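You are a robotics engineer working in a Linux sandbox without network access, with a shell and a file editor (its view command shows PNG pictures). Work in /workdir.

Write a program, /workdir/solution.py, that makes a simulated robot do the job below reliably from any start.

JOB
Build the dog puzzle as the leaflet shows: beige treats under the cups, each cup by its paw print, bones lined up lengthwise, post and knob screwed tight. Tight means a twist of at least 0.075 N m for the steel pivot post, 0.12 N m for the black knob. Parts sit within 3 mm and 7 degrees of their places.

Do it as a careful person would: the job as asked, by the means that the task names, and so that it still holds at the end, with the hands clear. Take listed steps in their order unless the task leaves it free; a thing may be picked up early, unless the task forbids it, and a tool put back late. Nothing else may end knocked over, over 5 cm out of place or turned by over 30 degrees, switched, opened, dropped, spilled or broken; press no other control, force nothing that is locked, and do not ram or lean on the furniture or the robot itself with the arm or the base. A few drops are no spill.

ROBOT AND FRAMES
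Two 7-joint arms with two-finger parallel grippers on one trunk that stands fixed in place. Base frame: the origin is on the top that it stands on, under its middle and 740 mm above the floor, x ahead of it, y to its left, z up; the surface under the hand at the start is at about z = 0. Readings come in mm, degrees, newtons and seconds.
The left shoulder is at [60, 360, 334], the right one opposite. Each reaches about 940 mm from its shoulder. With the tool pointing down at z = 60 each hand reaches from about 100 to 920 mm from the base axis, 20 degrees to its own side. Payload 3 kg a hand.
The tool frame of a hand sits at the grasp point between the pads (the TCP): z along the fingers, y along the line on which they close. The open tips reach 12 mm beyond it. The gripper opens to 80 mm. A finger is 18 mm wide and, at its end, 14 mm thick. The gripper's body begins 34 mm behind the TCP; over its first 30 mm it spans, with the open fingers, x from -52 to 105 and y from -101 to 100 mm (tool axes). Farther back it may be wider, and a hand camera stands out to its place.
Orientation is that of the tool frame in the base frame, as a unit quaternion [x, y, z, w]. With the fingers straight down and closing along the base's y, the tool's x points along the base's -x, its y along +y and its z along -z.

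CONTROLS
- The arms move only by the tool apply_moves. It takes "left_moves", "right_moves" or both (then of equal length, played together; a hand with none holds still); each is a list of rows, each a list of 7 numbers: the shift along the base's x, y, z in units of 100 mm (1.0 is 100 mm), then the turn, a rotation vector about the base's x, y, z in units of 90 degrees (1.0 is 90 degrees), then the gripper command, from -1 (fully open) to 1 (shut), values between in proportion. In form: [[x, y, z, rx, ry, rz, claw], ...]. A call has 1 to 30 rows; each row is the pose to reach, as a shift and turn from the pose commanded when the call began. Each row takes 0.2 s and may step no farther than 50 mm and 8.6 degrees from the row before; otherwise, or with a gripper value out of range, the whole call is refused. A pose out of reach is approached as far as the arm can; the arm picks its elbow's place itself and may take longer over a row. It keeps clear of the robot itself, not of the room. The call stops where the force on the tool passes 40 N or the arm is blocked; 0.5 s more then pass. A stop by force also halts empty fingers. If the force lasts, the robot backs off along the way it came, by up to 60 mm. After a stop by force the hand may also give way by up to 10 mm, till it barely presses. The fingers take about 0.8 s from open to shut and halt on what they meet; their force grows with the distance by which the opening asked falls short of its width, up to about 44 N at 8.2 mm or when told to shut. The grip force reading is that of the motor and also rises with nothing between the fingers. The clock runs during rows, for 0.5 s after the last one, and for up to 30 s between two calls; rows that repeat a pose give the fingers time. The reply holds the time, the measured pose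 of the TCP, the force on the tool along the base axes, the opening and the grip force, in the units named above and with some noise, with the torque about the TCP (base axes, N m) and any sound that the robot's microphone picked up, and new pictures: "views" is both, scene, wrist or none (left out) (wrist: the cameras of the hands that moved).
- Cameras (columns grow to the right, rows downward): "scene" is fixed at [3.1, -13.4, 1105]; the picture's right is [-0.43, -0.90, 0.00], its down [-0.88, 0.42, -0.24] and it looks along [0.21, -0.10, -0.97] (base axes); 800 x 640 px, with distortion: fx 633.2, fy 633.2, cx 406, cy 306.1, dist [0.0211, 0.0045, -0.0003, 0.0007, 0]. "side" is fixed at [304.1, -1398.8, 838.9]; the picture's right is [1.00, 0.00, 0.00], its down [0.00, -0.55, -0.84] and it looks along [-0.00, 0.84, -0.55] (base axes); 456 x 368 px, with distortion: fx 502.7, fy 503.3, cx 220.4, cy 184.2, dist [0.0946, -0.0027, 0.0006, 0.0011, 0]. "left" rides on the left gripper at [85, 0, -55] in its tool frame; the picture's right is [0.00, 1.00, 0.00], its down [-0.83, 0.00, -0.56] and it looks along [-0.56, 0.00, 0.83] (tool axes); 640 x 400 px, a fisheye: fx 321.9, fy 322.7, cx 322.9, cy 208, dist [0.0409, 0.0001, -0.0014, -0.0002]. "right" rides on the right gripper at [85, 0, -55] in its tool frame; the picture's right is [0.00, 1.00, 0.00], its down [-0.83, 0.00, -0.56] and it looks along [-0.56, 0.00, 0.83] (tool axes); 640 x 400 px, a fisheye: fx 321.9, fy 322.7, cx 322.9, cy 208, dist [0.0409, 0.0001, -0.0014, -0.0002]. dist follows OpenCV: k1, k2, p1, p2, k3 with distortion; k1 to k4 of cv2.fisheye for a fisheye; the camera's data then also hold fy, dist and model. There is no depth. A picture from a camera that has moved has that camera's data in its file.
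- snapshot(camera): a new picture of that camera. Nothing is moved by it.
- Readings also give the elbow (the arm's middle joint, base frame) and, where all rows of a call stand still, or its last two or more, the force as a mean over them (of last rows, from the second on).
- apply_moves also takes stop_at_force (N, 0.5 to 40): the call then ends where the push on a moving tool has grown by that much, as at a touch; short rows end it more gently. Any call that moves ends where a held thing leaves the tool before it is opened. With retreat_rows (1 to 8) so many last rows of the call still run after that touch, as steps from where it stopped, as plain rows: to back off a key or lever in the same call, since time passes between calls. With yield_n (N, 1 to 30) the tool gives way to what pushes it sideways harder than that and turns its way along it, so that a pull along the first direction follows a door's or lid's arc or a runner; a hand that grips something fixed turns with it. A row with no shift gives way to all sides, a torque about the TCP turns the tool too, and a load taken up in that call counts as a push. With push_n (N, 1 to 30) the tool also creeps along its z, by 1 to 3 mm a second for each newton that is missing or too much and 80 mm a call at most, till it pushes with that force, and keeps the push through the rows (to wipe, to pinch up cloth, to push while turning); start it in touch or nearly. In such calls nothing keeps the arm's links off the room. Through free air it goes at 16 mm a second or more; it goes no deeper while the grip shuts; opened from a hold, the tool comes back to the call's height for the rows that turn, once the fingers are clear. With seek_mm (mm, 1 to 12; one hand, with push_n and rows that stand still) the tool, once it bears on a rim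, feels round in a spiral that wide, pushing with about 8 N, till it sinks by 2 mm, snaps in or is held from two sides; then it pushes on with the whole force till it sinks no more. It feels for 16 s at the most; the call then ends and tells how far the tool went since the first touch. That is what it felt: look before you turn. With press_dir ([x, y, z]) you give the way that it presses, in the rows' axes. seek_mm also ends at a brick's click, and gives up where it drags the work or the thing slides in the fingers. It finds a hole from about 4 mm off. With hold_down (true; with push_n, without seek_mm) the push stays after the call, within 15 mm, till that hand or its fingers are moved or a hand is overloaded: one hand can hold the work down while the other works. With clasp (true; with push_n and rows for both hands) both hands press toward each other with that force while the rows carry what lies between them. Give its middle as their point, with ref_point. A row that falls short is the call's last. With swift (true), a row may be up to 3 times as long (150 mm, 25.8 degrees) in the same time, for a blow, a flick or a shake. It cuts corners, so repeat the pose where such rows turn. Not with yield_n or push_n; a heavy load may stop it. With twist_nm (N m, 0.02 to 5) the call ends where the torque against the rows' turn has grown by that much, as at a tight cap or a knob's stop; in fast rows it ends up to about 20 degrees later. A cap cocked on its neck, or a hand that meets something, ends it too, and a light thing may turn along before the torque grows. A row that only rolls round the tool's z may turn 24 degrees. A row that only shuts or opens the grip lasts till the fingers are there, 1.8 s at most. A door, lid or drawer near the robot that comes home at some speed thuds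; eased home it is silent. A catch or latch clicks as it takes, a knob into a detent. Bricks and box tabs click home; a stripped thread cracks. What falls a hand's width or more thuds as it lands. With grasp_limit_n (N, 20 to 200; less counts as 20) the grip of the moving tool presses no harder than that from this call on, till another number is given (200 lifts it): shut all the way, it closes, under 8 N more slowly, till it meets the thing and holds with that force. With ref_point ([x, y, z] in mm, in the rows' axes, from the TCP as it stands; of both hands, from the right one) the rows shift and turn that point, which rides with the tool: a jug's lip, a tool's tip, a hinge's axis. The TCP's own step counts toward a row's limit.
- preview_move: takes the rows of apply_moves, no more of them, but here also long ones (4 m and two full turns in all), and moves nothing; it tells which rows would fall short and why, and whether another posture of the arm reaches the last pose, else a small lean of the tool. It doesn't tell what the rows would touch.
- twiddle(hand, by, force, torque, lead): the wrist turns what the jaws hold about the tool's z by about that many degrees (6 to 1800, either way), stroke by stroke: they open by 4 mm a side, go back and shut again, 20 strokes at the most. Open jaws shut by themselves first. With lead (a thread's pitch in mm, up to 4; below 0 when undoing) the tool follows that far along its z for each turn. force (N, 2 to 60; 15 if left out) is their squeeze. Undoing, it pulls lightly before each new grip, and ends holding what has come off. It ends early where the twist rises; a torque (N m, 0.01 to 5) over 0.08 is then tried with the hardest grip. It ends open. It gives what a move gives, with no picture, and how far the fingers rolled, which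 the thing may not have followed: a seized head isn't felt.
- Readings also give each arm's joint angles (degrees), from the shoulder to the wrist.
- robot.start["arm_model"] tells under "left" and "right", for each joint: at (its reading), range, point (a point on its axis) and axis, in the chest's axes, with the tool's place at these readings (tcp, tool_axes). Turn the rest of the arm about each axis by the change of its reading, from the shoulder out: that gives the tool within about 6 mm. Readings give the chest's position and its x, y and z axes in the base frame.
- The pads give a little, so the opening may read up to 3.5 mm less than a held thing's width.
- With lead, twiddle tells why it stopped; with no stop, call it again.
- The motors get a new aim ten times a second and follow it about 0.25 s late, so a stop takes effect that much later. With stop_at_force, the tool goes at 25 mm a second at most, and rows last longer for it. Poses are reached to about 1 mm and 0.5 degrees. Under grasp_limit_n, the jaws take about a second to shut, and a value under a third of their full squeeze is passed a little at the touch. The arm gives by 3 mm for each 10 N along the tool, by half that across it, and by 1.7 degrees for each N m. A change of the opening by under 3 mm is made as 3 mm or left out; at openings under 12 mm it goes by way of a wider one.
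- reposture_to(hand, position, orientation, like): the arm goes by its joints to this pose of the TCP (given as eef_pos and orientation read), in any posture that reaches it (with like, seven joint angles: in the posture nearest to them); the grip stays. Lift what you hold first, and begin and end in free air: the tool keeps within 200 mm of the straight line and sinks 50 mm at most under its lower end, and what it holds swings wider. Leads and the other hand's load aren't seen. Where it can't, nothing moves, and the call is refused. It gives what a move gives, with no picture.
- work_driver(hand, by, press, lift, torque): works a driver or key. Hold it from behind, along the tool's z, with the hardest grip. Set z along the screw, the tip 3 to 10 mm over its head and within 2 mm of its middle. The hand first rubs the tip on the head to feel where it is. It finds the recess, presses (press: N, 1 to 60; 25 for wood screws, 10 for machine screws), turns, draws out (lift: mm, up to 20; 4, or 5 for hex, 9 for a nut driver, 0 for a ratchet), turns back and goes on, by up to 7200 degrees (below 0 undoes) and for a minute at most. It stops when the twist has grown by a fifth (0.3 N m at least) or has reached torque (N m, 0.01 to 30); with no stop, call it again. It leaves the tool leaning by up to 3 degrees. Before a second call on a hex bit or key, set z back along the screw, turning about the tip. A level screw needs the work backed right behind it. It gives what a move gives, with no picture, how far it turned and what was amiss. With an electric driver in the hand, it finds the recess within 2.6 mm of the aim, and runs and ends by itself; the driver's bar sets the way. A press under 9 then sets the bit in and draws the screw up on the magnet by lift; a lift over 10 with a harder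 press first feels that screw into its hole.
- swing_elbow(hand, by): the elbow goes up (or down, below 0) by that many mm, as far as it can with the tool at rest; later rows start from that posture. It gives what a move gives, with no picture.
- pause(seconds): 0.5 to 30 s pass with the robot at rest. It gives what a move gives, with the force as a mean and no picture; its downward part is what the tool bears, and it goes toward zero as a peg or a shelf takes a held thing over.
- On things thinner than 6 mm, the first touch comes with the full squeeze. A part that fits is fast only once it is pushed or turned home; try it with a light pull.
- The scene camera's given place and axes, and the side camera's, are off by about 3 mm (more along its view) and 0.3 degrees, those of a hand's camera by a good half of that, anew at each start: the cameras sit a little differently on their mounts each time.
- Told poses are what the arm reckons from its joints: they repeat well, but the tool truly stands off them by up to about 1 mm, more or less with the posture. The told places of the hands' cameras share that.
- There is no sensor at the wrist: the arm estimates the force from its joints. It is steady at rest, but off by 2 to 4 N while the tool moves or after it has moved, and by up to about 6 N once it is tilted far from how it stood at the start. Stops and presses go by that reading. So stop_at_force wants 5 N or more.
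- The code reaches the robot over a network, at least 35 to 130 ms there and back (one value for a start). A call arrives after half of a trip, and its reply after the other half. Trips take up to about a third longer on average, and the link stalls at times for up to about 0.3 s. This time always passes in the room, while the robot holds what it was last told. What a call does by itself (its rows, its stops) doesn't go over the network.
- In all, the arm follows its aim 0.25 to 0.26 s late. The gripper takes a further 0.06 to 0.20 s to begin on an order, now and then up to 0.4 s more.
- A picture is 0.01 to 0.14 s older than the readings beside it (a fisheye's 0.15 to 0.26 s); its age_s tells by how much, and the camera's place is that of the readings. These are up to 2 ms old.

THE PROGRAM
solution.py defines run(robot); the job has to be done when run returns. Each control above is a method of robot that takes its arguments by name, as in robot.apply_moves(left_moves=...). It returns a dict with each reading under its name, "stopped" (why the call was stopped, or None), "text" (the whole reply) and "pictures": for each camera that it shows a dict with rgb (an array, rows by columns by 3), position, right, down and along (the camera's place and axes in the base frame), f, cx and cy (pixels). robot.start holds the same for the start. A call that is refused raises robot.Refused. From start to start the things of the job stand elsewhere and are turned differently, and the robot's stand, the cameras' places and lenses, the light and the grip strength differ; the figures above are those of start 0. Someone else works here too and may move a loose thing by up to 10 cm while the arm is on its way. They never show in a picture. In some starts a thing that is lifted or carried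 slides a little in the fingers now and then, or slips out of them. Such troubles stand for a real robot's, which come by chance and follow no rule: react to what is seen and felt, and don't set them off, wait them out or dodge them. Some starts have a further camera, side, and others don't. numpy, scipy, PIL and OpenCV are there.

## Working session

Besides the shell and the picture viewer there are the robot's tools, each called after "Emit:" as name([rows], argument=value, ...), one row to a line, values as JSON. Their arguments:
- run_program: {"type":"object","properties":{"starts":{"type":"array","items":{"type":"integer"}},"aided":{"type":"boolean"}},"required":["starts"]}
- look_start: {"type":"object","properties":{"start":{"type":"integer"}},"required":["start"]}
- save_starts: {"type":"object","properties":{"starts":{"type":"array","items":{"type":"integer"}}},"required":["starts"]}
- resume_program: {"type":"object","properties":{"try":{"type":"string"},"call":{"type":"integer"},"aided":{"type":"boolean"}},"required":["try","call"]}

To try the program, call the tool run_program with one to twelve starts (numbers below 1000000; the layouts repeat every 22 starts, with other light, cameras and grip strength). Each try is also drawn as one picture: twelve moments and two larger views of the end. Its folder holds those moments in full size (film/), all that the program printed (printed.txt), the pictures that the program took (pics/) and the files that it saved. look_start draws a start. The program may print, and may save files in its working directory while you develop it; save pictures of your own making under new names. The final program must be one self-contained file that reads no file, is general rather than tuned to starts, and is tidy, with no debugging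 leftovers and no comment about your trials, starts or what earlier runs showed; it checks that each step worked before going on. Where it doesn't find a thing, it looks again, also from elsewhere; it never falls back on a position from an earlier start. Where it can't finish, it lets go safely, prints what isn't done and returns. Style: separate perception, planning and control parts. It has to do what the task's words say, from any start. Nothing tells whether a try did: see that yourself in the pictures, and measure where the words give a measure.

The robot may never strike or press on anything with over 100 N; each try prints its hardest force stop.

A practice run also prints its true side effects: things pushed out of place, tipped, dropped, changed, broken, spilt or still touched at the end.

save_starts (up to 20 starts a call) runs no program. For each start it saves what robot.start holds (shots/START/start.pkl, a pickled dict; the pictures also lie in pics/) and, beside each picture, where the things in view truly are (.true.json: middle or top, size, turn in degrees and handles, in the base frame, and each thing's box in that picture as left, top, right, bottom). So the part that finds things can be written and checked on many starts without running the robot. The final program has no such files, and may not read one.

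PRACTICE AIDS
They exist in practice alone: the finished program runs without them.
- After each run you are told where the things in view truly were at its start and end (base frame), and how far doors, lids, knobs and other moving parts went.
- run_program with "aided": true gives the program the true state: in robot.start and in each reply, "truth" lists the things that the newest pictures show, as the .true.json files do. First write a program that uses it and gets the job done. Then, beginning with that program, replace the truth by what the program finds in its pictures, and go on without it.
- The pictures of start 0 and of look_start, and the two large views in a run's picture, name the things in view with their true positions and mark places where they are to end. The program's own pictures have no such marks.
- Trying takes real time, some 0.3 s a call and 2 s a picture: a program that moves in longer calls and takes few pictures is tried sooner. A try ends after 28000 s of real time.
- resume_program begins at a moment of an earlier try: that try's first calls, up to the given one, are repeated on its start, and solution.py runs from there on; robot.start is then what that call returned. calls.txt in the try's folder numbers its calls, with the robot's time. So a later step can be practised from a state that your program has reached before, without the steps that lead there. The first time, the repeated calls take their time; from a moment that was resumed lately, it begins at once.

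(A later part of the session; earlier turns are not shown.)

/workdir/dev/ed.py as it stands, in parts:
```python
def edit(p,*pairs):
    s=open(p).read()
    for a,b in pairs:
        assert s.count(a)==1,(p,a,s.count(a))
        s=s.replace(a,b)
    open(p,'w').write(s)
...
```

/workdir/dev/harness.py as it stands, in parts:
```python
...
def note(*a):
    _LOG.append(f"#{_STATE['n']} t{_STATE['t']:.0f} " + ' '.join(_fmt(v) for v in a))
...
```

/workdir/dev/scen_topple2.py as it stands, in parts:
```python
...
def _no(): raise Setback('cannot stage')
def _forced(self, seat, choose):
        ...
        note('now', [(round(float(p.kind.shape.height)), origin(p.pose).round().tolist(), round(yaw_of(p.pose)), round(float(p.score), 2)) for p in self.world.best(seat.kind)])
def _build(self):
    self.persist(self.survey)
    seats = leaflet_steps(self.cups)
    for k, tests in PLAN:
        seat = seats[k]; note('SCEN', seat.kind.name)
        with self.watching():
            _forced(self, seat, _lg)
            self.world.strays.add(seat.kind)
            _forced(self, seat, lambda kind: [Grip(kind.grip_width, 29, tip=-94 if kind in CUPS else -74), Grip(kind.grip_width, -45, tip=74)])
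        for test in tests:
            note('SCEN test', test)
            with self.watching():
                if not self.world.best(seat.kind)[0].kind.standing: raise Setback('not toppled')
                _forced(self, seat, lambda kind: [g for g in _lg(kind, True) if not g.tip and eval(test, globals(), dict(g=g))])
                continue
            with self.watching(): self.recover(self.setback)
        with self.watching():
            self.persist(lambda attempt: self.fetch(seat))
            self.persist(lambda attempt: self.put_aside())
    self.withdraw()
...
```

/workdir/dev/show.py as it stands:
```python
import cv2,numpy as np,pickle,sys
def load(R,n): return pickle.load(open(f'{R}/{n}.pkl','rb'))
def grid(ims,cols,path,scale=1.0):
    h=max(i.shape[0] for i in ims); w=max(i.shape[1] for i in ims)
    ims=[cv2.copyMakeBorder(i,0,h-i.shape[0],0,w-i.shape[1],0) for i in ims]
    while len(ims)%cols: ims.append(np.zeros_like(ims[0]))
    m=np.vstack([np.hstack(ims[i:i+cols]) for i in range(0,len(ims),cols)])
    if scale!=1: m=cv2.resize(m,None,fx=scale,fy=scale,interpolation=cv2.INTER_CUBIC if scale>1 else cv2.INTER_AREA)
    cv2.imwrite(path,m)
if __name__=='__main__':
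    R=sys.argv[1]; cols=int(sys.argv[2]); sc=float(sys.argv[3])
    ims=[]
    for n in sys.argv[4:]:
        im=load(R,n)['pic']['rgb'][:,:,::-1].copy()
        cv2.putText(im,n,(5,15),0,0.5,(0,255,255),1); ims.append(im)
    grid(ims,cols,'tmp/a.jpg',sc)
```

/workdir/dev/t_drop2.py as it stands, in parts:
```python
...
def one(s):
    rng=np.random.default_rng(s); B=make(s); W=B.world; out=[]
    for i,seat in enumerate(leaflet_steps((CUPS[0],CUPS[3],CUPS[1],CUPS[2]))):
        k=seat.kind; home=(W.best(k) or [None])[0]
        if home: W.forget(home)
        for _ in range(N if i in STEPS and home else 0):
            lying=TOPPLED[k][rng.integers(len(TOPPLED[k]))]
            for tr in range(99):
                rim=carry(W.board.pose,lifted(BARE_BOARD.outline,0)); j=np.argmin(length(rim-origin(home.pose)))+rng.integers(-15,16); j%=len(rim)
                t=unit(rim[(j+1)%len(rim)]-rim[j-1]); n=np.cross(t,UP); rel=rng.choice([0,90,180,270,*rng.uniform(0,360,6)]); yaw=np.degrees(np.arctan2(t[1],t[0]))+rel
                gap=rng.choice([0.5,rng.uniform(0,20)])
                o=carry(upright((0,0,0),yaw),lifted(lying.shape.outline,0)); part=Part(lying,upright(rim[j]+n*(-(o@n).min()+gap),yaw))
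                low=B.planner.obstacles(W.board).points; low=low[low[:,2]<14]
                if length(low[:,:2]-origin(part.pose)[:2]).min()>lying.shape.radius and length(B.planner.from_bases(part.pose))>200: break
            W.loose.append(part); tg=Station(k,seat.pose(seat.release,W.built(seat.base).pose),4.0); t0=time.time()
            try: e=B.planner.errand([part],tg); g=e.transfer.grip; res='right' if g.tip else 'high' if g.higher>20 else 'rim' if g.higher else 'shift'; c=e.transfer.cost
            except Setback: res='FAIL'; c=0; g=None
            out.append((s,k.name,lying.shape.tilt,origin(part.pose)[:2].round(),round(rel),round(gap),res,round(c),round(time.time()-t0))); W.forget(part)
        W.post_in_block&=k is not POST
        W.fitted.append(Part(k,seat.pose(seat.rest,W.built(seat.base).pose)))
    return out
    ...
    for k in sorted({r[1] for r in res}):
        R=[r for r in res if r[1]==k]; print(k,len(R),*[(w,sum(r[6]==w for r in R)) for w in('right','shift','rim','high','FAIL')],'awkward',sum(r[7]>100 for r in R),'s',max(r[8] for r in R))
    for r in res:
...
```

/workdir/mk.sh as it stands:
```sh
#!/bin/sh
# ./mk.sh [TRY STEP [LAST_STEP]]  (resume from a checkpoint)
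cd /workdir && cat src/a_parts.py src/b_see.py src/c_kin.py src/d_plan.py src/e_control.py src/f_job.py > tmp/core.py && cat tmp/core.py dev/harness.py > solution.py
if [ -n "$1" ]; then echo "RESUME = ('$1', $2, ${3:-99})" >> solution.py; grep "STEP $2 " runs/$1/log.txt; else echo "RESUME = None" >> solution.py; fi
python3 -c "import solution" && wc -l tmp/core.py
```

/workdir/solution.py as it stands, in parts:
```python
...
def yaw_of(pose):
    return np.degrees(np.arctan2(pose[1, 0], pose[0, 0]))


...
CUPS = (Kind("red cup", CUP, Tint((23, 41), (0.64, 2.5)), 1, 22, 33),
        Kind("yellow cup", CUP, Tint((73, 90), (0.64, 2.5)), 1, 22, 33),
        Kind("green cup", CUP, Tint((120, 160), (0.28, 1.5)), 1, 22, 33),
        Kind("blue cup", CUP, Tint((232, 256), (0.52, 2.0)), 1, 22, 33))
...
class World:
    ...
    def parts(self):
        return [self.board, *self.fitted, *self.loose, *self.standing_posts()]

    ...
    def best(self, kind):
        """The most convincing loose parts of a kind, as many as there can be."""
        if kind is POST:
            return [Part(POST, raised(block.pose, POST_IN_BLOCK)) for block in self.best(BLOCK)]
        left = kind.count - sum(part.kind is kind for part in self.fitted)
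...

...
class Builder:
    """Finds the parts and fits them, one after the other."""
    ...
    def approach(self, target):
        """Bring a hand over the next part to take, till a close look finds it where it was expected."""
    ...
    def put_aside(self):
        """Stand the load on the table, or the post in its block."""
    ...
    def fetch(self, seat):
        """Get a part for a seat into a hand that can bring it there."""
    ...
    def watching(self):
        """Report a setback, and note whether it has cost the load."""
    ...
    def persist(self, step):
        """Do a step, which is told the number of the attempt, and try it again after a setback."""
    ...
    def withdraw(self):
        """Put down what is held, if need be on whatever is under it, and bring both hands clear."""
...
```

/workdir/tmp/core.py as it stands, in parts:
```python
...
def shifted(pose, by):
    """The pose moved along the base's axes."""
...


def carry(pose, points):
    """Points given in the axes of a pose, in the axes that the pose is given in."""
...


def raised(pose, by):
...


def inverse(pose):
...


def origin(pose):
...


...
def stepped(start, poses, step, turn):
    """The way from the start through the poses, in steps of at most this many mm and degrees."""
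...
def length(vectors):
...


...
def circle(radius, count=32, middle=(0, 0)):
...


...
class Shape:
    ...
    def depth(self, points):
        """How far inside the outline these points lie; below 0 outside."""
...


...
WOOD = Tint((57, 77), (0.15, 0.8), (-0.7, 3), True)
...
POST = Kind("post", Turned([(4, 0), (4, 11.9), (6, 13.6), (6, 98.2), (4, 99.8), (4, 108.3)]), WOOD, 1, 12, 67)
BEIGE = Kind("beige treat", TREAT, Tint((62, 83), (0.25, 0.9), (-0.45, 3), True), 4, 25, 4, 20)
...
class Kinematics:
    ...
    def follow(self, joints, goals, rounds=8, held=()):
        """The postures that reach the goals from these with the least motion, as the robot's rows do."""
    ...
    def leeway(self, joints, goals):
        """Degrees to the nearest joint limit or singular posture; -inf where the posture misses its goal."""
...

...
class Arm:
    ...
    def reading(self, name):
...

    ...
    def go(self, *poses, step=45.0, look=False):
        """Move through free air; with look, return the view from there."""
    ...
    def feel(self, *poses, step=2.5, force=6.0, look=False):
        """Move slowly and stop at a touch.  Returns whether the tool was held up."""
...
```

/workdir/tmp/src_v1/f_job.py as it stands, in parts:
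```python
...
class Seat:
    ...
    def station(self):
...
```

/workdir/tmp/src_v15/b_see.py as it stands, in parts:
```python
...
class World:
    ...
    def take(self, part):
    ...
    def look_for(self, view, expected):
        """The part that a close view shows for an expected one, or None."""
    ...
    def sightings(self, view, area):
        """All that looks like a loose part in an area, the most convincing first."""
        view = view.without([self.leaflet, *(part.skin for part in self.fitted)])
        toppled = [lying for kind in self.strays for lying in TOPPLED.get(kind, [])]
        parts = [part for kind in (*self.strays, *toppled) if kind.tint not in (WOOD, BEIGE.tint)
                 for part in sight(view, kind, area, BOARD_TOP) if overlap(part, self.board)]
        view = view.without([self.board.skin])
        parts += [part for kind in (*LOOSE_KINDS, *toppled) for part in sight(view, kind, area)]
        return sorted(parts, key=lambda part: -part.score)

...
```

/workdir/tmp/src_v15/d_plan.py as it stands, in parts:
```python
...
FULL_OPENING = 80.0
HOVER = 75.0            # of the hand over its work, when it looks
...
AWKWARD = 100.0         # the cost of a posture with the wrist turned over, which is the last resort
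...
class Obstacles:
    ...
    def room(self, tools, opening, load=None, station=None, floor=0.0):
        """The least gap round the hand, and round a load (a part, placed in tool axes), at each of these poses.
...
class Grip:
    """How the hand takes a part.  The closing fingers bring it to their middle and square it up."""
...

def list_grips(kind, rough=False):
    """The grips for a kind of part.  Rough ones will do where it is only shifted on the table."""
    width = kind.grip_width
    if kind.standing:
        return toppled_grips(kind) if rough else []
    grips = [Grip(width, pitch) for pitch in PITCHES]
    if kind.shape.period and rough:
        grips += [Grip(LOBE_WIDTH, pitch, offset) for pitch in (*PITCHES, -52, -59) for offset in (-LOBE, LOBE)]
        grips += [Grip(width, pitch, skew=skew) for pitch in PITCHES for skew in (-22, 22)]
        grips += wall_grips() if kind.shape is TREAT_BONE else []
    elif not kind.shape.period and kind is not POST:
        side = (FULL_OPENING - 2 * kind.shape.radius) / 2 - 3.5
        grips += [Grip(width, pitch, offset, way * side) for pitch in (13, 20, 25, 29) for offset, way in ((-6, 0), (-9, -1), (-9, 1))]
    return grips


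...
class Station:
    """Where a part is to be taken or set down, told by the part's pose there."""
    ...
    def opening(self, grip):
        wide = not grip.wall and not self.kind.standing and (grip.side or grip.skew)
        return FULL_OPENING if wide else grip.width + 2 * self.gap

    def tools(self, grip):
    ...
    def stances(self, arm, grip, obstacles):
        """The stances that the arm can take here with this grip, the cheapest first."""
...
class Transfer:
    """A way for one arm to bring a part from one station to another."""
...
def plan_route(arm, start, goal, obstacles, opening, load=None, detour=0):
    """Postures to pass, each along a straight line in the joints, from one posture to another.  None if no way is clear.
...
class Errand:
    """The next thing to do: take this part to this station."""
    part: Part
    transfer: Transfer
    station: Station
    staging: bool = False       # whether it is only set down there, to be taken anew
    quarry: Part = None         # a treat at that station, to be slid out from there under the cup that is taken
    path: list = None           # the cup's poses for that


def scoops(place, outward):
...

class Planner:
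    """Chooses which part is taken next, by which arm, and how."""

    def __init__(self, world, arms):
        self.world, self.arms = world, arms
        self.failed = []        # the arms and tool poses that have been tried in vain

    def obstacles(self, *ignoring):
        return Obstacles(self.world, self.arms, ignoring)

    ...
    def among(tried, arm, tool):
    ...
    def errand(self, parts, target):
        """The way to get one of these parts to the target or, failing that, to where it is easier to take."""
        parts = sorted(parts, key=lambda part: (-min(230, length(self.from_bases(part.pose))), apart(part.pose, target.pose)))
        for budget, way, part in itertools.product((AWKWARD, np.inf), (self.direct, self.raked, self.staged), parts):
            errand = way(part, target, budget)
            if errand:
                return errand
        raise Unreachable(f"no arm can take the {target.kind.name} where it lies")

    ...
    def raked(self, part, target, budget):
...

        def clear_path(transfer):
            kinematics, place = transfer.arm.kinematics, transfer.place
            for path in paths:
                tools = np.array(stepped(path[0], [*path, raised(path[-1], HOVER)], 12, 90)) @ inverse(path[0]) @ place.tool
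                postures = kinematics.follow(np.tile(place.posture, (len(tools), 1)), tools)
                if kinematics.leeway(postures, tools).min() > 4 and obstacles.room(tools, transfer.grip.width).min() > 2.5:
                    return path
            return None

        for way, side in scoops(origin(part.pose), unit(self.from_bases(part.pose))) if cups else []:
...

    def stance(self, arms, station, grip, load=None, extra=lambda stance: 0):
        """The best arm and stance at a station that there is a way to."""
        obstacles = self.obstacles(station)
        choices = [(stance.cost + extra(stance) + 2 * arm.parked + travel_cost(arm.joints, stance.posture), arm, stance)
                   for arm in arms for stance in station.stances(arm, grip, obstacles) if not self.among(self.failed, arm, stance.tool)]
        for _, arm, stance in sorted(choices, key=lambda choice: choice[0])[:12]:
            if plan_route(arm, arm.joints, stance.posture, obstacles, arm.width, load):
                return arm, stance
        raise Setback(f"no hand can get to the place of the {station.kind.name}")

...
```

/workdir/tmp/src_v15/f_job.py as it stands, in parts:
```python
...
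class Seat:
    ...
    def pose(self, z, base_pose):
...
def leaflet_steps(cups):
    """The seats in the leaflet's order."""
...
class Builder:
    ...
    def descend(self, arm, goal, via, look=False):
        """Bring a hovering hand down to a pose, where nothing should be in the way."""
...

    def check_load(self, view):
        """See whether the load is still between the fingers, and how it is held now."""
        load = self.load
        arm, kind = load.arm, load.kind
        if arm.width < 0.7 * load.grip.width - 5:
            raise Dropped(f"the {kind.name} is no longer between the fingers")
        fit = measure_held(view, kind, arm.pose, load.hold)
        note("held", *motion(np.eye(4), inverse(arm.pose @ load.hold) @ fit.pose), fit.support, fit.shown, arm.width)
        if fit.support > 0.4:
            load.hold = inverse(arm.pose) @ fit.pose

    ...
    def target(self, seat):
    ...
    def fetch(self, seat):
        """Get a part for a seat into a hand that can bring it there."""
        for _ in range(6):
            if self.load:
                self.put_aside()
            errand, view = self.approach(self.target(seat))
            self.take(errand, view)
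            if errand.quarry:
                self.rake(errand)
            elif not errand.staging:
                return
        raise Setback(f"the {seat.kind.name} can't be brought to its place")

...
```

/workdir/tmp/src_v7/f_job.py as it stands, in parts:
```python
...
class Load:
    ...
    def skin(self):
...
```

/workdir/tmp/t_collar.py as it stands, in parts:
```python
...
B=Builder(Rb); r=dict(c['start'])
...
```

View /workdir/tmp/v.png

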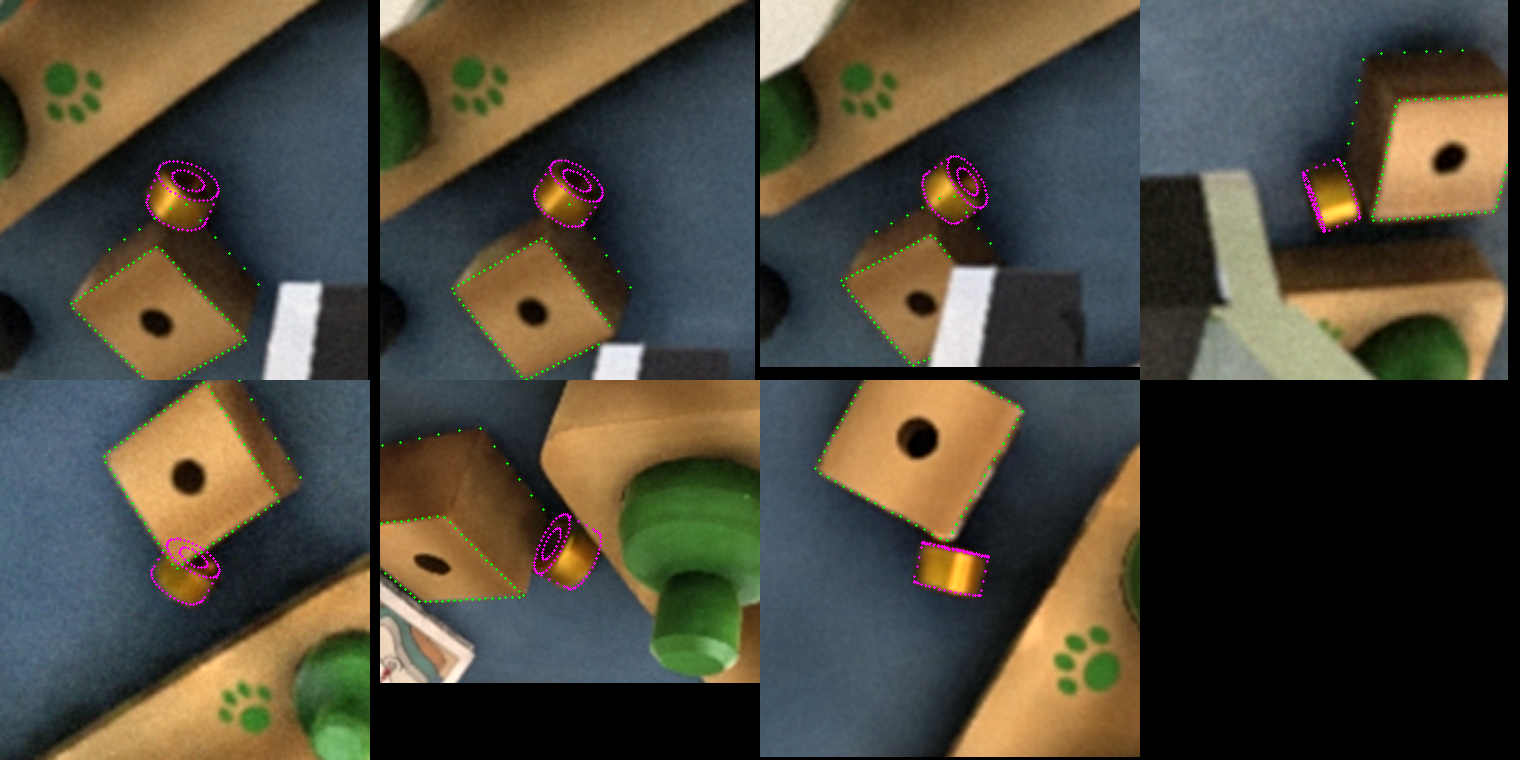

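```bash
cd /workdir; cat > tmp/e23.py <<'E'
import sys; sys.path.insert(0,'dev')
from ed import edit
edit('src/d_plan.py',
('''def list_grips(kind, rough=False):
''','''def pressing_grips(kind):
    """Ways to hold the shut fingers just over a part's top."""
    shape = kind.shape
    top = shape.skin[shape.skin[:, 2] > shape.height - 1].mean(0)
    places, skews = top[:2] + np.vstack([(0, 0), circle(6, 4)]), np.arange(0, shape.period or 1, 30)
    return [Grip(0, pitch, *place, skew, higher=shape.height + 4 - kind.tip_height)
            for pitch, place, skew in itertools.product((0, -16, 16), places, skews)]


def list_grips(kind, rough=False):
'''),
('''        return FULL_OPENING if wide else grip.width + 2 * self.gap
''','''        return grip.width and (FULL_OPENING if wide else grip.width + 2 * self.gap)
'''),
('''    path: list = None           # the cup's poses for that
''','''    path: list = None           # the cup's poses for that
    dragging: bool = False      # whether the part is only drawn over the table, under the shut fingers
'''),
('''class Planner:
''','''def passable(arm, stance, tools, opening, obstacles):
    """Whether a hand can go from its stance through these poses nearby."""
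    postures = arm.kinematics.follow(np.tile(stance.posture, (len(tools), 1)), tools)
    return arm.kinematics.leeway(postures, tools).min() > 4 and obstacles.room(tools, opening).min() > 2.5


def escapes(part, obstacles):
    """Level shifts that bring a part into more room, the best first.  A toppled part goes lengthwise, so as not to roll."""
    def gap(shift):
        return -shape.depth(near[:, :2] - shift).max(initial=-40)

    shape, near = part.kind.shape, carry(inverse(part.pose), obstacles.points)
    near = near[(near[:, 2] > 1) & (near[:, 2] < shape.height + 5) & (length(near) < shape.radius + 90)]
    shifts = [shift for shift in circle(45, 24) if (abs(shift[1]) < 25 or not part.kind.standing)
              and min(gap(share * shift) for share in np.linspace(0.15, 1, 6)) > min(gap(0), 2) - 1]
    return [part.pose[:3, :2] @ shift for shift in sorted(shifts, key=gap, reverse=True)]


class Planner:
'''),
('''        for budget, way, part in itertools.product((AWKWARD, np.inf), (self.direct, self.raked, self.staged), parts):
''','''        for budget, way, part in itertools.product((AWKWARD, np.inf), (self.direct, self.raked, self.staged, self.dragged), parts):
'''),
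('''        def clear_path(transfer):
            kinematics, place = transfer.arm.kinematics, transfer.place
            for path in paths:
                tools = np.array(stepped(path[0], [*path, raised(path[-1], HOVER)], 12, 90)) @ inverse(path[0]) @ place.tool
                postures = kinematics.follow(np.tile(place.posture, (len(tools), 1)), tools)
                if kinematics.leeway(postures, tools).min() > 4 and obstacles.room(tools, transfer.grip.width).min() > 2.5:
                    return path
            return None
''','''        def clear_path(transfer):
            for path in paths:
                tools = np.array(stepped(path[0], [*path, raised(path[-1], HOVER)], 12, 90)) @ inverse(path[0]) @ transfer.place.tool
                if passable(transfer.arm, transfer.place, tools, transfer.grip.width, obstacles):
                    return path
            return None
'''),
('''    def stance(self, arms, station, grip, load=None, extra=lambda stance: 0):
''','''    def dragged(self, part, target, budget):
        """Draw a part that leaves the fingers no room at its sides out into the open, by pressing on its top."""
        source, obstacles = Station(part.kind, part.pose), self.obstacles(part)
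        choices = [(stance.cost + grip.cost + abs(grip.pitch), arm, grip, stance) for arm in self.arms
                   for grip in pressing_grips(part.kind) for stance in source.stances(arm, grip, obstacles)
                   if stance.cost < budget and target.kind is not POST and not self.among(self.failed, arm, stance.tool)]
        choices.sort(key=lambda choice: choice[0])
        for shift, (cost, arm, grip, pick) in itertools.product(escapes(part, obstacles)[:6], choices[:25]):
            end = shifted(pick.tool, shift)
            if (passable(arm, pick, np.array(stepped(pick.tool, [end, raised(end, HOVER)], 12, 90)), 0, obstacles)
                    and plan_route(arm, arm.joints, pick.posture, self.obstacles(), arm.width)):
                return Errand(part, Transfer(cost, arm, grip, pick, pick), Station(part.kind, shifted(part.pose, shift)), dragging=True)
        return None

    def stance(self, arms, station, grip, load=None, extra=lambda stance: 0):
'''))
edit('src/f_job.py',
('''    def check_load(self, view):
''','''    def drag(self, errand):
        """Press the shut fingers on the part under them, and draw it to its station."""
        part, arm, tool = errand.part, errand.transfer.arm, errand.transfer.pick.tool
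        self.descend(arm, raised(tool, 3), raised(tool, 20))
        self.planner.failed.append((arm, tool))
        if arm.feel(raised(arm.aim, -7 - 0.3 * part.kind.shape.height)):
            pressing = raised(arm.aim, -2)
            arm.feel(pressing, shifted(pressing, origin(errand.station.pose) - origin(part.pose)), step=4, force=18)
            note("drag", origin(arm.pose) - origin(pressing), pressing[2, 3] - tool[2, 3], arm.reading("wrist_force"))
            part.pose = shifted(part.pose, (origin(arm.pose) - origin(pressing)) * (1, 1, 0))
        self.world.look_for(arm.go(raised(arm.aim, HOVER), step=15, look=True), part)

    def check_load(self, view):
'''),
('''            self.take(errand, view)
            if errand.quarry:
''','''            if errand.dragging:
                self.drag(errand)
                continue
            self.take(errand, view)
            if errand.quarry:
'''))
edit('src/b_see.py',
('''        """All that looks like a loose part in an area, the most convincing first."""
''','''        """All that looks like a loose part in an area, the most convincing first.  On the board, a part is less likely."""
'''),
('''        parts = [part for kind in (*self.strays, *toppled) if kind.tint not in (WOOD, BEIGE.tint)
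''','''        parts = [replace(part, score=0.7 * part.score) for kind in (*self.strays, *toppled) if kind.tint not in (WOOD, BEIGE.tint)
'''))
E
python3 tmp/e23.py; ./mk.sh; sed -i '/^for gap in (7,3.5)/,$d' tmp/t_collar.py; cat >> tmp/t_collar.py <<'E'
import time; t0=time.time()
e=B.planner.errand([part],B.target(leaflet_steps(B.cups)[17])); print(e.dragging,e.transfer.grip,e.transfer.cost,e.transfer.arm.side,origin(e.station.pose),time.time()-t0)
E
python3 tmp/t_collar.py | tail -2; sed -i "s/res='right' if g.tip/res='drag' if e.dragging else 'right' if g.tip/; s/'rim','high','FAIL'/'rim','high','drag','FAIL'/" dev/t_drop2.py; time timeout 500 python3 dev/t_drop2.py "(6,9,17,18)" 3
```

```text
2244 tmp/core.py
426 [('collar', True, [238.1, 62.6, 30.0], -172, 0.2), ('collar', True, [372.8, 59.8, 30.0], 160, 0.18), ('collar', True, [419.7, 108.5, 0.0], 107, 0.76), ("post's block", False, [449.4, 75.0, 0.0], 0, 0.72), ('collar', True, [383.0, 278.1, 30.0], 1, 0.34)]
True Grip(width=0, pitch=0, offset=np.float64(5.66666666666667), side=np.float64(-2.3684757858670005e-15), skew=np.int64(30), tip=0.0, higher=np.float64(26.000000000000004), wall=False) 54.69845136006674 left [429.84 152.31   0.  ] 3.2650434970855713
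collar 24 ('right', 0) ('shift', 20) ('rim', 0) ('high', 0) ('drag', 4) ('FAIL', 0) awkward 0 s 3
knob 30 ('right', 9) ('shift', 18) ('rim', 0) ('high', 0) ('drag', 3) ('FAIL', 0) awkward 0 s 14
spacer 33 ('right', 4) ('shift', 27) ('rim', 0) ('high', 0) ('drag', 2) ('FAIL', 0) awkward 0 s 4
yellow cup 33 ('right', 10) ('shift', 0) ('rim', 7) ('high', 14) ('drag', 2) ('FAIL', 0) awkward 0 s 4
real	3m27.426s
user	6m25.511s
sys	0m2.812s
```

```bash
cd /workdir; cat > tmp/e24.py <<'E'
import sys; sys.path.insert(0,'dev')
from ed import edit
edit('src/d_plan.py',
('''        for budget, way, part in itertools.product((AWKWARD, np.inf), (self.direct, self.raked, self.staged, self.dragged), parts):
''','''        ways = [*itertools.product((AWKWARD, np.inf), (self.direct, self.raked, self.staged)), (np.inf, self.dragged)]
        for (budget, way), part in itertools.product(ways, parts):
'''))
E
python3 tmp/e24.py; ./mk.sh 069_start1046 17; sed -n 355,360p runs/069_start1046/calls.txt | cut -c1-120
```

```text
#346 t763 STEP 17 collar
2245 tmp/core.py
355 780.3 s apply_moves
356 781.1 s apply_moves
357 782.3 s apply_moves
358 789.2 s apply_moves
359 790.0 s apply_moves
360 791.3 s apply_moves
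```

Emit:
resume_program(try="069_start1046", call=357, aided=true)

```text
start 1046: the program ran to its end; ended at 1201 s after 99 calls; force stops 0; side effects: none; picture: runs/070_start1046/film.png
truly, at the start (base frame, mm): puzzle board middle [305.0, 190.0, 15.0], turned -90.0 degrees; beige dog treat middle [177.0, 327.0, 8.0], turned -55.0 degrees; red hiding cup middle [348.0, 604.0, 26.0], turned 112.0 degrees; beige dog treat middle [195.0, 508.0, 8.0], turned -141.0 degrees; blue hiding cup middle [231.0, 593.0, 26.0], turned 146.0 degrees; beige dog treat middle [283.0, 460.0, 8.0], turned -82.0 degrees; yellow hiding cup middle [472.0, 282.0, 26.0], turned -12.0 degrees; beige dog treat middle [224.0, 425.0, 8.0], turned -110.0 degrees; green hiding cup middle [473.0, 597.0, 26.0], turned -95.0 degrees; orange treat bone middle [157.0, -70.0, 11.0], turned -21.0 degrees; brown dog treat middle [416.0, 398.0, 8.0], turned 157.0 degrees; brown dog treat middle [344.0, 521.0, 8.0], turned 135.0 degrees; teal treat bone middle [288.0, -92.0, 11.0], turned -90.0 degrees; brown dog treat middle [581.0, 287.0, 8.0], turned 101.0 degrees; brown dog treat middle [473.0, 397.0, 8.0], turned -77.0 degrees; white cover bone middle [455.0, -165.0, 8.0], turned 81.0 degrees
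truly, at the end (base frame, mm): puzzle board middle [305.0, 190.0, 15.0], turned -90.0 degrees; beige dog treat middle [347.0, 68.0, 22.0], turned -66.0 degrees; red hiding cup middle [263.0, 312.0, 49.0], turned 127.0 degrees; beige dog treat middle [348.0, 312.0, 22.0], turned -126.0 degrees; blue hiding cup middle [347.0, 312.0, 49.0], turned 150.0 degrees; beige dog treat middle [263.0, 312.0, 22.0], turned 56.0 degrees; yellow hiding cup middle [263.0, 68.0, 49.0], turned -108.0 degrees; beige dog treat middle [263.0, 68.0, 22.0], turned -50.0 degrees; green hiding cup middle [347.0, 69.0, 49.0], turned -110.0 degrees; orange treat bone middle [305.0, 190.0, 56.0], turned -91.0 degrees; brown dog treat middle [306.0, 240.0, 56.0], turned -174.0 degrees; brown dog treat middle [305.0, 139.0, 78.0], turned 44.0 degrees; teal treat bone middle [306.0, 190.0, 77.0], turned -90.0 degrees; brown dog treat middle [305.0, 139.0, 57.0], turned -168.0 degrees; white cover bone middle [305.0, 190.0, 95.0], turned 90.0 degrees; grey spacer middle [305.0, 190.0, 38.0], turned 171.0 degrees
the fingers missed the collar
```

```bash
cd /workdir; cat > dev/brief.sh <<'E'
#!/bin/sh
# brief.sh RUN "pattern" [width]
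grep -E "$2" runs/$1*/log.txt | sed -E 's/np.(float|int)64//g; s/Grip\(width=//; s/([0-9]\.[0-9])[0-9]+/\1/g; s/\) \[.*//; s/(pitch|offset|side|skew|tip|higher)=//g; s/, wall=False//' | cut -c1-${3:-130}
E
chmod +x dev/brief.sh; dev/brief.sh 070_ "plan|seen|drag|grip|PRINT|rest|search|bottom|STEP"
```

```text
#346 t0 STEP 17 collar
#346 t0 plan collar [582.1 425.4 0.0] left 6.5 -45.0 24, -16, 0.0, 0.0, 0.0, 0.0, 0.0
#350 t792 search [582.3 425.9] True
#350 t792 plan collar [420.6 109.7 0.0] left 53.8 142.4 0, 0, (5.6), (-2.3e-15), (30), 0.0, (26.0)
#353 t805 seen [420.9 108.4 0.0] 0.2 1.2 False
#353 t805 plan collar [420.9 108.4 0.0] left 44.7 151.8 (25.7), 0, (0.2), (-0.2), (225.0), 0.0, 0.0
#355 t814 seen [421.3 108.1 0.0] 0.2 0.5 False
#355 t814 plan collar [421.3 108.1 0.0] left 54.6 140.6 0, 0, (5.6), (-2.3e-15), (30), 0.0, (26.0)
#357 t825 seen [420.5 108.4 0.0] 0.3 0.8 False
#361 t836 drag [7.4 45.0 0.1] -2.7 [2.4 -1.6 0.0]
#362 t838 plan collar [420.8 108.7 0.0] left 43.5 153.7 (25.7), 0, (0.2), (-0.2), (225.0), 0.0, 0.0
#364 t846 seen [421.1 108.2 0.0] 0.2 0.5 False
#364 t846 plan collar [421.1 108.2 0.0] right 54.7 139.3 0, 0, (5.6), (-2.3e-15), (30), 0.0, (26.0)
#368 t864 seen [419.7 108.7 0.0] 0.3 1.4 False
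#368 t864 plan collar [419.7 108.7 0.0] right 45.9 155.4 (25.7), 0, (0.2), (-0.2), (225.0), 0.0, 0.0
#370 t872 seen [419.7 108.3 0.0] 0.2 0.4 False
#372 t880 bottom [419.7 108.5 0.1] 0.7 0.1 [-0.4 -0.3 13.8]
#373 t881 grip 15.0 31.8
#373 t881 PRINT the fingers missed the collar
#376 t886 plan collar [418.2 111.9 0.0] left 32.3 157.1 0, 0, (-0.3), (-6.0), (270), 0.0, (26.0)
#380 t905 seen [419.4 112.6 0.0] 0.5 1.3 False
#380 t905 plan collar [419.4 112.6 0.0] left 30.9 153.8 0, 0, (-0.3), (5.9), (90), 0.0, (26.0)
#382 t913 seen [419.0 112.3 0.0] 0.4 0.4 False
#382 t913 plan collar [419.0 112.3 0.0] left 30.6 154.2 0, 0, (-0.3), (-6.0), (270), 0.0, (26.0)
#384 t922 seen [419.3 112.2 0.0] 0.5 0.2 False
#388 t934 drag [19.5 39.8 1.7] -6.5 [1.8 -0.8 5.2]
#389 t936 plan collar [439.1 151.1 0.0] right 59.6 63.8 24, 0, (0.0), 0.0, 0, -50, 0.0
#393 t952 seen [438.1 151.0 0.0] 0.5 0.9 False
#395 t959 bottom [438.6 152.1 -1.5] 0.8 1.0 [-1.5 0.2 15.8]
#396 t961 grip 22.4 32.4
#406 t978 plan collar [347.1 -41.0 0.0] right 1.6 75.0 24, 0, 0.0, 0.0, 0.0, 0.0, 0.0
#409 t987 seen [347.2 -40.5 0.0] 0.7 0.5 False
#411 t993 bottom [347.4 -40.6 0.4] 0.9 1.0 [0.8 -0.2 14.6]
#412 t995 grip 22.6 32.1
#422 t1011 rest collar [-1.0 1.8 -2.0] 0.0 0.8 1.0
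#422 t1011 STEP 18 knob
#422 t1011 plan knob [422.0 -18.8 0.0] right 0.5 120.0 33, 0, 0.0, 0.0, 0.0, 0.0, 0.0
#424 t1014 seen [421.7 -19.0 0.0] 0.7 0.3 False
#426 t1020 bottom [421.7 -18.9 -0.0] 0.9 1.0 [0.1 -0.1 15.9]
#427 t1022 grip 33.8 32.0
#442 t1196 rest knob [-0.2 0.0 1.2] 0.0 0.7 1.0
```

```bash
cd /workdir; cat > tmp/q.py <<'E'
import sys; sys.path.insert(0,'dev')
from replay import *
rec=pickle.load(open('runs/070_start1046/rec.pkl','rb'))
for n in (*range(358,363),*range(385,390)):
    nm,kw,r=rec[n]
    if 'left_eef_pos' in r: print(n,nm,[(len(v),np.round(v[-1][:3],2).tolist()) for k,v in kw.items() if k.endswith('moves')],kw.get('stop_at_force'),r['left_eef_pos'],r['left_wrist_force'],r['left_torque'],r['left_gripper_width'],(r['stopped'] or '')[:90])
E
python3 tmp/q.py
```

```text
359 apply_moves [(15, [-0.0, 0.0, -0.72])] 9 [418.9, 113.6, 43.5] [1.9, 1.0, 0.1] [-0.18, 0.07, 0.1] 0.0 
360 apply_moves [(6, [0.0, 0.0, -0.14])] 6.0 [419.3, 113.2, 39.3] [3.0, -0.5, -0.3] [-0.17, 0.33, 0.0] 0.0 stopped in row 4 (left hand): the force on the tool changed by as much as was asked; the c
361 apply_moves [(13, [0.08, 0.44, -0.02])] 18 [426.7, 158.2, 37.4] [2.4, -1.6, 0.0] [0.02, 0.32, 0.15] 0.0 
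362 apply_moves [(7, [0.0, 0.0, 0.75])] None [427.0, 157.8, 111.8] [1.0, 1.3, -0.7] [-0.26, 0.07, 0.07] 0.0 
386 apply_moves [(15, [0.0, 0.0, -0.72])] 9 [414.0, 115.5, 43.4] [2.1, -0.3, 0.6] [-0.18, 0.17, 0.08] 0.0 
387 apply_moves [(6, [0.0, 0.0, -0.14])] 6.0 [414.6, 115.1, 35.5] [2.3, 0.6, -0.1] [-0.22, 0.31, 0.05] 0.0 stopped in row 6 (left hand): the force on the tool changed by as much as was asked; the c
388 apply_moves [(13, [0.19, 0.41, -0.02])] 18 [434.1, 154.9, 35.2] [1.8, -0.8, 5.2] [-0.23, 0.33, 0.13] 0.0 
389 apply_moves [(7, [0.0, 0.0, 0.75])] None [433.0, 156.3, 108.5] [1.4, 1.2, -0.8] [-0.38, 0.09, 0.0] 0.0 
```

```bash
cd /workdir; sed -i 's/if arm.feel(raised(arm.aim, -7 - 0.3 \* part.kind.shape.height)):/if arm.feel(raised(arm.aim, -8 - 0.3 * part.kind.shape.height), force=9):/' src/f_job.py; grep -n "force=9" src/f_job.py; grep -A32 "STEP 16" runs/043_start197/log.txt | sed -E 's/Grip\(.*//' | cut -c1-130; sed -n 1,60p src/b_see.py | grep -n "def \|class "; sed -n 228,250p src/b_see.py
```

```text
205:        if arm.feel(via, goal, step=5, force=9, look=look):
276:        if arm.feel(raised(arm.aim, -8 - 0.3 * part.kind.shape.height), force=9):
#310 t633 STEP 16 white bone
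#310 t633 plan white bone [447.1 -524.7 0.0] right 11.23 -1.15 
#314 t642 seen [446.9 -524.8 0.0] 0.78 0.20 False
#316 t646 bottom [446.6 -524.8 0.0] 0.97 0.72 [-7.4 0.2 16.4]
#317 t648 grip 33.80 33.20
#319 t650 held [-0.2 0.8 -0.2] [-0.1 0.4 -0.2] 0.94 0.59 33.80
#320 t652 SLIP reposture_to right [429.7 -360.7 142.5] from [446.5 -525.3 92.6] w 0.00
#320 t652 TILTED white cover bone [455.0 -398.0 26.0] 90 0.00
#320 t652 PRINT the right arm was stopped: stopped (right hand): the held thing left the tool; the commanded pose is now the measu
#325 t659 search white bone [430.3 -362.7] []
#327 t662 search white bone [375.0 -415.5] []
#329 t666 search white bone [575.0 -415.5] []
#331 t670 search white bone [375.0 -165.5] [461.3 -410.2 0.0]
#331 t670 plan white bone [461.3 -410.2 0.0] right 9.06 2.66 
#333 t677 seen [461.3 -410.2 0.0] 0.14 0.00 True
#335 t682 PRINT the right hand was held up on its way down
#338 t686 plan white bone [461.3 -410.2 0.0] right 10.74 2.66 
#340 t692 seen [461.3 -410.2 0.0] 0.07 0.00 True
#342 t697 PRINT the right hand was held up on its way down
#347 t705 search white bone [405.1 -412.9] []
#349 t709 search white bone [375.0 -502.1] []
#351 t713 search white bone [375.0 -252.1] [454.6 -404.0 0.0]
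#351 t713 plan white bone [454.6 -404.0 0.0] right 7.49 2.90 
#353 t720 seen [454.6 -404.0 0.0] 0.15 0.00 True
#355 t725 PRINT the right hand was held up on its way down
#358 t729 plan white bone [454.6 -404.0 0.0] right 9.81 2.90 
#360 t737 seen [454.6 -404.0 0.0] 0.07 0.00 True
#362 t741 PRINT the right hand was held up on its way down
#365 t746 plan white bone [454.6 -404.0 0.0] right 11.84 -177.10 
#369 t762 search white bone [397.6 -406.7] []
#371 t765 search white bone [450.0 -458.8] []
#371 t765 search white bone [220.0 -458.8] []
#373 t768 search white bone [450.0 -208.8] [455.4 -403.9 0.0]
13:def sample(image, pixels):
22:def within(values, limits, softness):
27:def vividness(level):
32:class Colours:
35:    def __init__(self, logs, cast, clear):
45:    def over_table(self, image):
51:    def likeness(self, tint):
58:class View:
        shares.append(share)
        if len(lines) > 5:
            lines = placed_lines(pose, lines)
            _, _, offsets, strength = view.find_edges(lines, 1)
            agreeing.append((strength > 3) & (abs(offsets) < np.maximum(1.0, 0.6 * view.scale(lines[:, :3]))))
    agreeing = np.concatenate(agreeing)
    return Fit(pose, agreeing.sum() / max(len(agreeing), 12), float(np.mean(shares)))


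def spot(view, like, kind, area, foot, most):
    """Poses in the area at which a patch of the kind's colour has the kind's outline, the best first."""
    shape = kind.shape
    cell = 1.5 if shape.radius < 40 else 3.0
    area = area + np.array([[-1], [1]]) * (shape.radius + 10)
    like, seen = view.plan(like, area, foot + shape.level, cell)
    stride = int(np.ceil(shape.radius / 12 / cell))
    seeds = np.argwhere(cv2.GaussianBlur(like, (0, 0), 8 / cell)[::stride, ::stride] > 0.15) * stride * cell + area[0]
    layers = np.dstack([like, seen.astype(np.float32)])

    def merits(guesses):
        turn = np.exp(1j * np.radians(guesses[:, 2:]))
        means = []
        for points in (shape.face, shape.halo):
```

```bash
cd /workdir; python3 - <<'E'
s=open('dev/scen_topple2.py').read()
head=s[:s.index('def _build')]
open('dev/scen_drag.py','w').write(head+'''
def _drag(self, seat):
    Planner.errand = lambda s, parts, target: s.dragged(parts[0], target, np.inf) or _no()
    try: errand, view = self.approach(self.target(seat))
    finally: Planner.errand = _er
    note('from', origin(errand.part.pose), 'to', origin(errand.station.pose)); self.drag(errand)
    note('now', [(round(float(p.kind.shape.height)), origin(p.pose).round().tolist(), round(yaw_of(p.pose)), round(float(p.score), 2)) for p in self.world.best(seat.kind)])
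def _build(self):
    self.persist(self.survey)
    seats = leaflet_steps(self.cups)
    for k in (4, 9, 16, 17, 18):
        seat = seats[k]; note('SCEN', seat.kind.name)
        with self.watching():
            _forced(self, seat, _lg)
            self.world.strays.add(seat.kind)
            _drag(self, seat)
            if k != 16:
                _forced(self, seat, lambda kind: [Grip(kind.grip_width, 29, tip=-94 if kind in CUPS else -74), Grip(kind.grip_width, -45, tip=74)])
                _drag(self, seat); _drag(self, seat)
        with self.watching():
            self.persist(lambda attempt: self.fetch(seat))
            self.persist(lambda attempt: self.put_aside())
    self.withdraw()
Builder.build = _build
''')
E
./mk.sh; cat dev/scen_drag.py >> solution.py; python3 -c "import solution"
```

```text
2245 tmp/core.py
```

Emit:
run_program(starts=[12,8], aided=true)

```text
start 12: the program ran to its end; ended at 1199 s after 457 calls; force stops 0; side effects: none; picture: runs/071_start12/film.png
truly, at the start (base frame, mm): puzzle board middle [305.0, 190.0, 15.0], turned -90.0 degrees; beige dog treat middle [177.0, 327.0, 8.0], turned -55.0 degrees; red hiding cup middle [348.0, 604.0, 26.0], turned 112.0 degrees; beige dog treat middle [195.0, 508.0, 8.0], turned -141.0 degrees; blue hiding cup middle [231.0, 593.0, 26.0], turned 146.0 degrees; beige dog treat middle [282.0, 460.0, 8.0], turned -82.0 degrees; yellow hiding cup middle [472.0, 282.0, 26.0], turned -12.0 degrees; beige dog treat middle [224.0, 425.0, 8.0], turned -110.0 degrees; green hiding cup middle [473.0, 597.0, 26.0], turned -95.0 degrees; orange treat bone middle [157.0, -70.0, 11.0], turned -21.0 degrees; brown dog treat middle [416.0, 398.0, 8.0], turned 157.0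 degrees; brown dog treat middle [344.0, 521.0, 8.0], turned 135.0 degrees; teal treat bone middle [288.0, -92.0, 11.0], turned -90.0 degrees; brown dog treat middle [581.0, 287.0, 8.0], turned 101.0 degrees; brown dog treat middle [473.0, 397.0, 8.0], turned -77.0 degrees; white cover bone middle [455.0, -164.0, 8.0], turned 81.0 degrees
truly, at the end (base frame, mm): puzzle board middle [306.0, 190.0, 15.0], turned -90.0 degrees; beige dog treat middle [177.0, 327.0, 8.0], turned -55.0 degrees; red hiding cup middle [368.0, -14.0, 26.0], turned -170.0 degrees; beige dog treat middle [195.0, 508.0, 8.0], turned -141.0 degrees; blue hiding cup middle [231.0, 593.0, 26.0], turned 146.0 degrees; beige dog treat middle [282.0, 460.0, 8.0], turned -82.0 degrees; yellow hiding cup middle [472.0, 282.0, 26.0], turned -12.0 degrees; beige dog treat middle [224.0, 425.0, 8.0], turned -110.0 degrees; green hiding cup middle [473.0, 597.0, 26.0], turned -95.0 degrees; orange treat bone middle [157.0, -70.0, 11.0], turned -21.0 degrees; brown dog treat middle [416.0, 398.0, 8.0], turned 157.0 degrees; brown dog treat middle [344.0, 521.0, 8.0], turned 135.0 degrees; teal treat bone middle [288.0, -92.0, 11.0], turned -90.0 degrees; brown dog treat middle [581.0, 287.0, 8.0], turned 101.0 degrees; brown dog treat middle [473.0, 397.0, 8.0], turned -77.0 degrees; white cover bone middle [388.0, -216.0, 8.0], turned 45.0 degrees
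cannot stage

start 8: the program ran to its end; ended at 1141 s after 410 calls; force stops 2, the hardest at 40 N; side effects: none; picture: runs/071_start8/film.png
truly, at the start (base frame, mm): puzzle board middle [261.0, -222.0, 15.0], turned -87.0 degrees; beige dog treat middle [155.0, -20.0, 8.0], turned -15.0 degrees; red hiding cup middle [296.0, 145.0, 26.0], turned -104.0 degrees; beige dog treat middle [69.0, 73.0, 8.0], turned 148.0 degrees; blue hiding cup middle [81.0, 172.0, 26.0], turned -95.0 degrees; beige dog treat middle [283.0, 5.0, 8.0], turned 163.0 degrees; yellow hiding cup middle [427.0, -130.0, 26.0], turned 96.0 degrees; beige dog treat middle [322.0, 75.0, 8.0], turned -73.0 degrees; green hiding cup middle [603.0, 137.0, 26.0], turned -62.0 degrees; orange treat bone middle [191.0, -523.0, 11.0], turned -68.0 degrees; brown dog treat middle [338.0, 13.0, 8.0], turned -105.0 degrees; brown dog treat middle [361.0, 169.0, 8.0], turned 0.0 degrees; teal treat bone middle [315.0, -519.0, 11.0], turned -101.0 degrees; brown dog treat middle [584.0, -35.0, 8.0], turned 115.0 degrees; brown dog treat middle [458.0, 82.0, 8.0], turned -113.0 degrees; white cover bone middle [473.0, -504.0, 8.0], turned -67.0 degrees
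truly, at the end (base frame, mm): puzzle board middle [261.0, -222.0, 15.0], turned -87.0 degrees; beige dog treat middle [155.0, -20.0, 8.0], turned -15.0 degrees; red hiding cup middle [493.0, 37.0, 26.0], turned 18.0 degrees; beige dog treat middle [69.0, 73.0, 8.0], turned 148.0 degrees; blue hiding cup middle [81.0, 172.0, 26.0], turned -95.0 degrees; beige dog treat middle [283.0, 5.0, 8.0], turned 163.0 degrees; yellow hiding cup middle [427.0, -130.0, 26.0], turned 96.0 degrees; beige dog treat middle [322.0, 75.0, 8.0], turned -73.0 degrees; green hiding cup middle [603.0, 137.0, 26.0], turned -62.0 degrees; orange treat bone middle [191.0, -523.0, 11.0], turned -68.0 degrees; brown dog treat middle [338.0, 13.0, 8.0], turned -105.0 degrees; brown dog treat middle [361.0, 169.0, 8.0], turned 0.0 degrees; teal treat bone middle [315.0, -519.0, 11.0], turned -101.0 degrees; brown dog treat middle [584.0, -35.0, 8.0], turned 115.0 degrees; brown dog treat middle [460.0, 86.0, 8.0], turned -108.0 degrees; white cover bone middle [441.0, 236.0, 8.0], turned -45.0 degrees
the part slipped out of the fingers
the knob doesn't stay put
```

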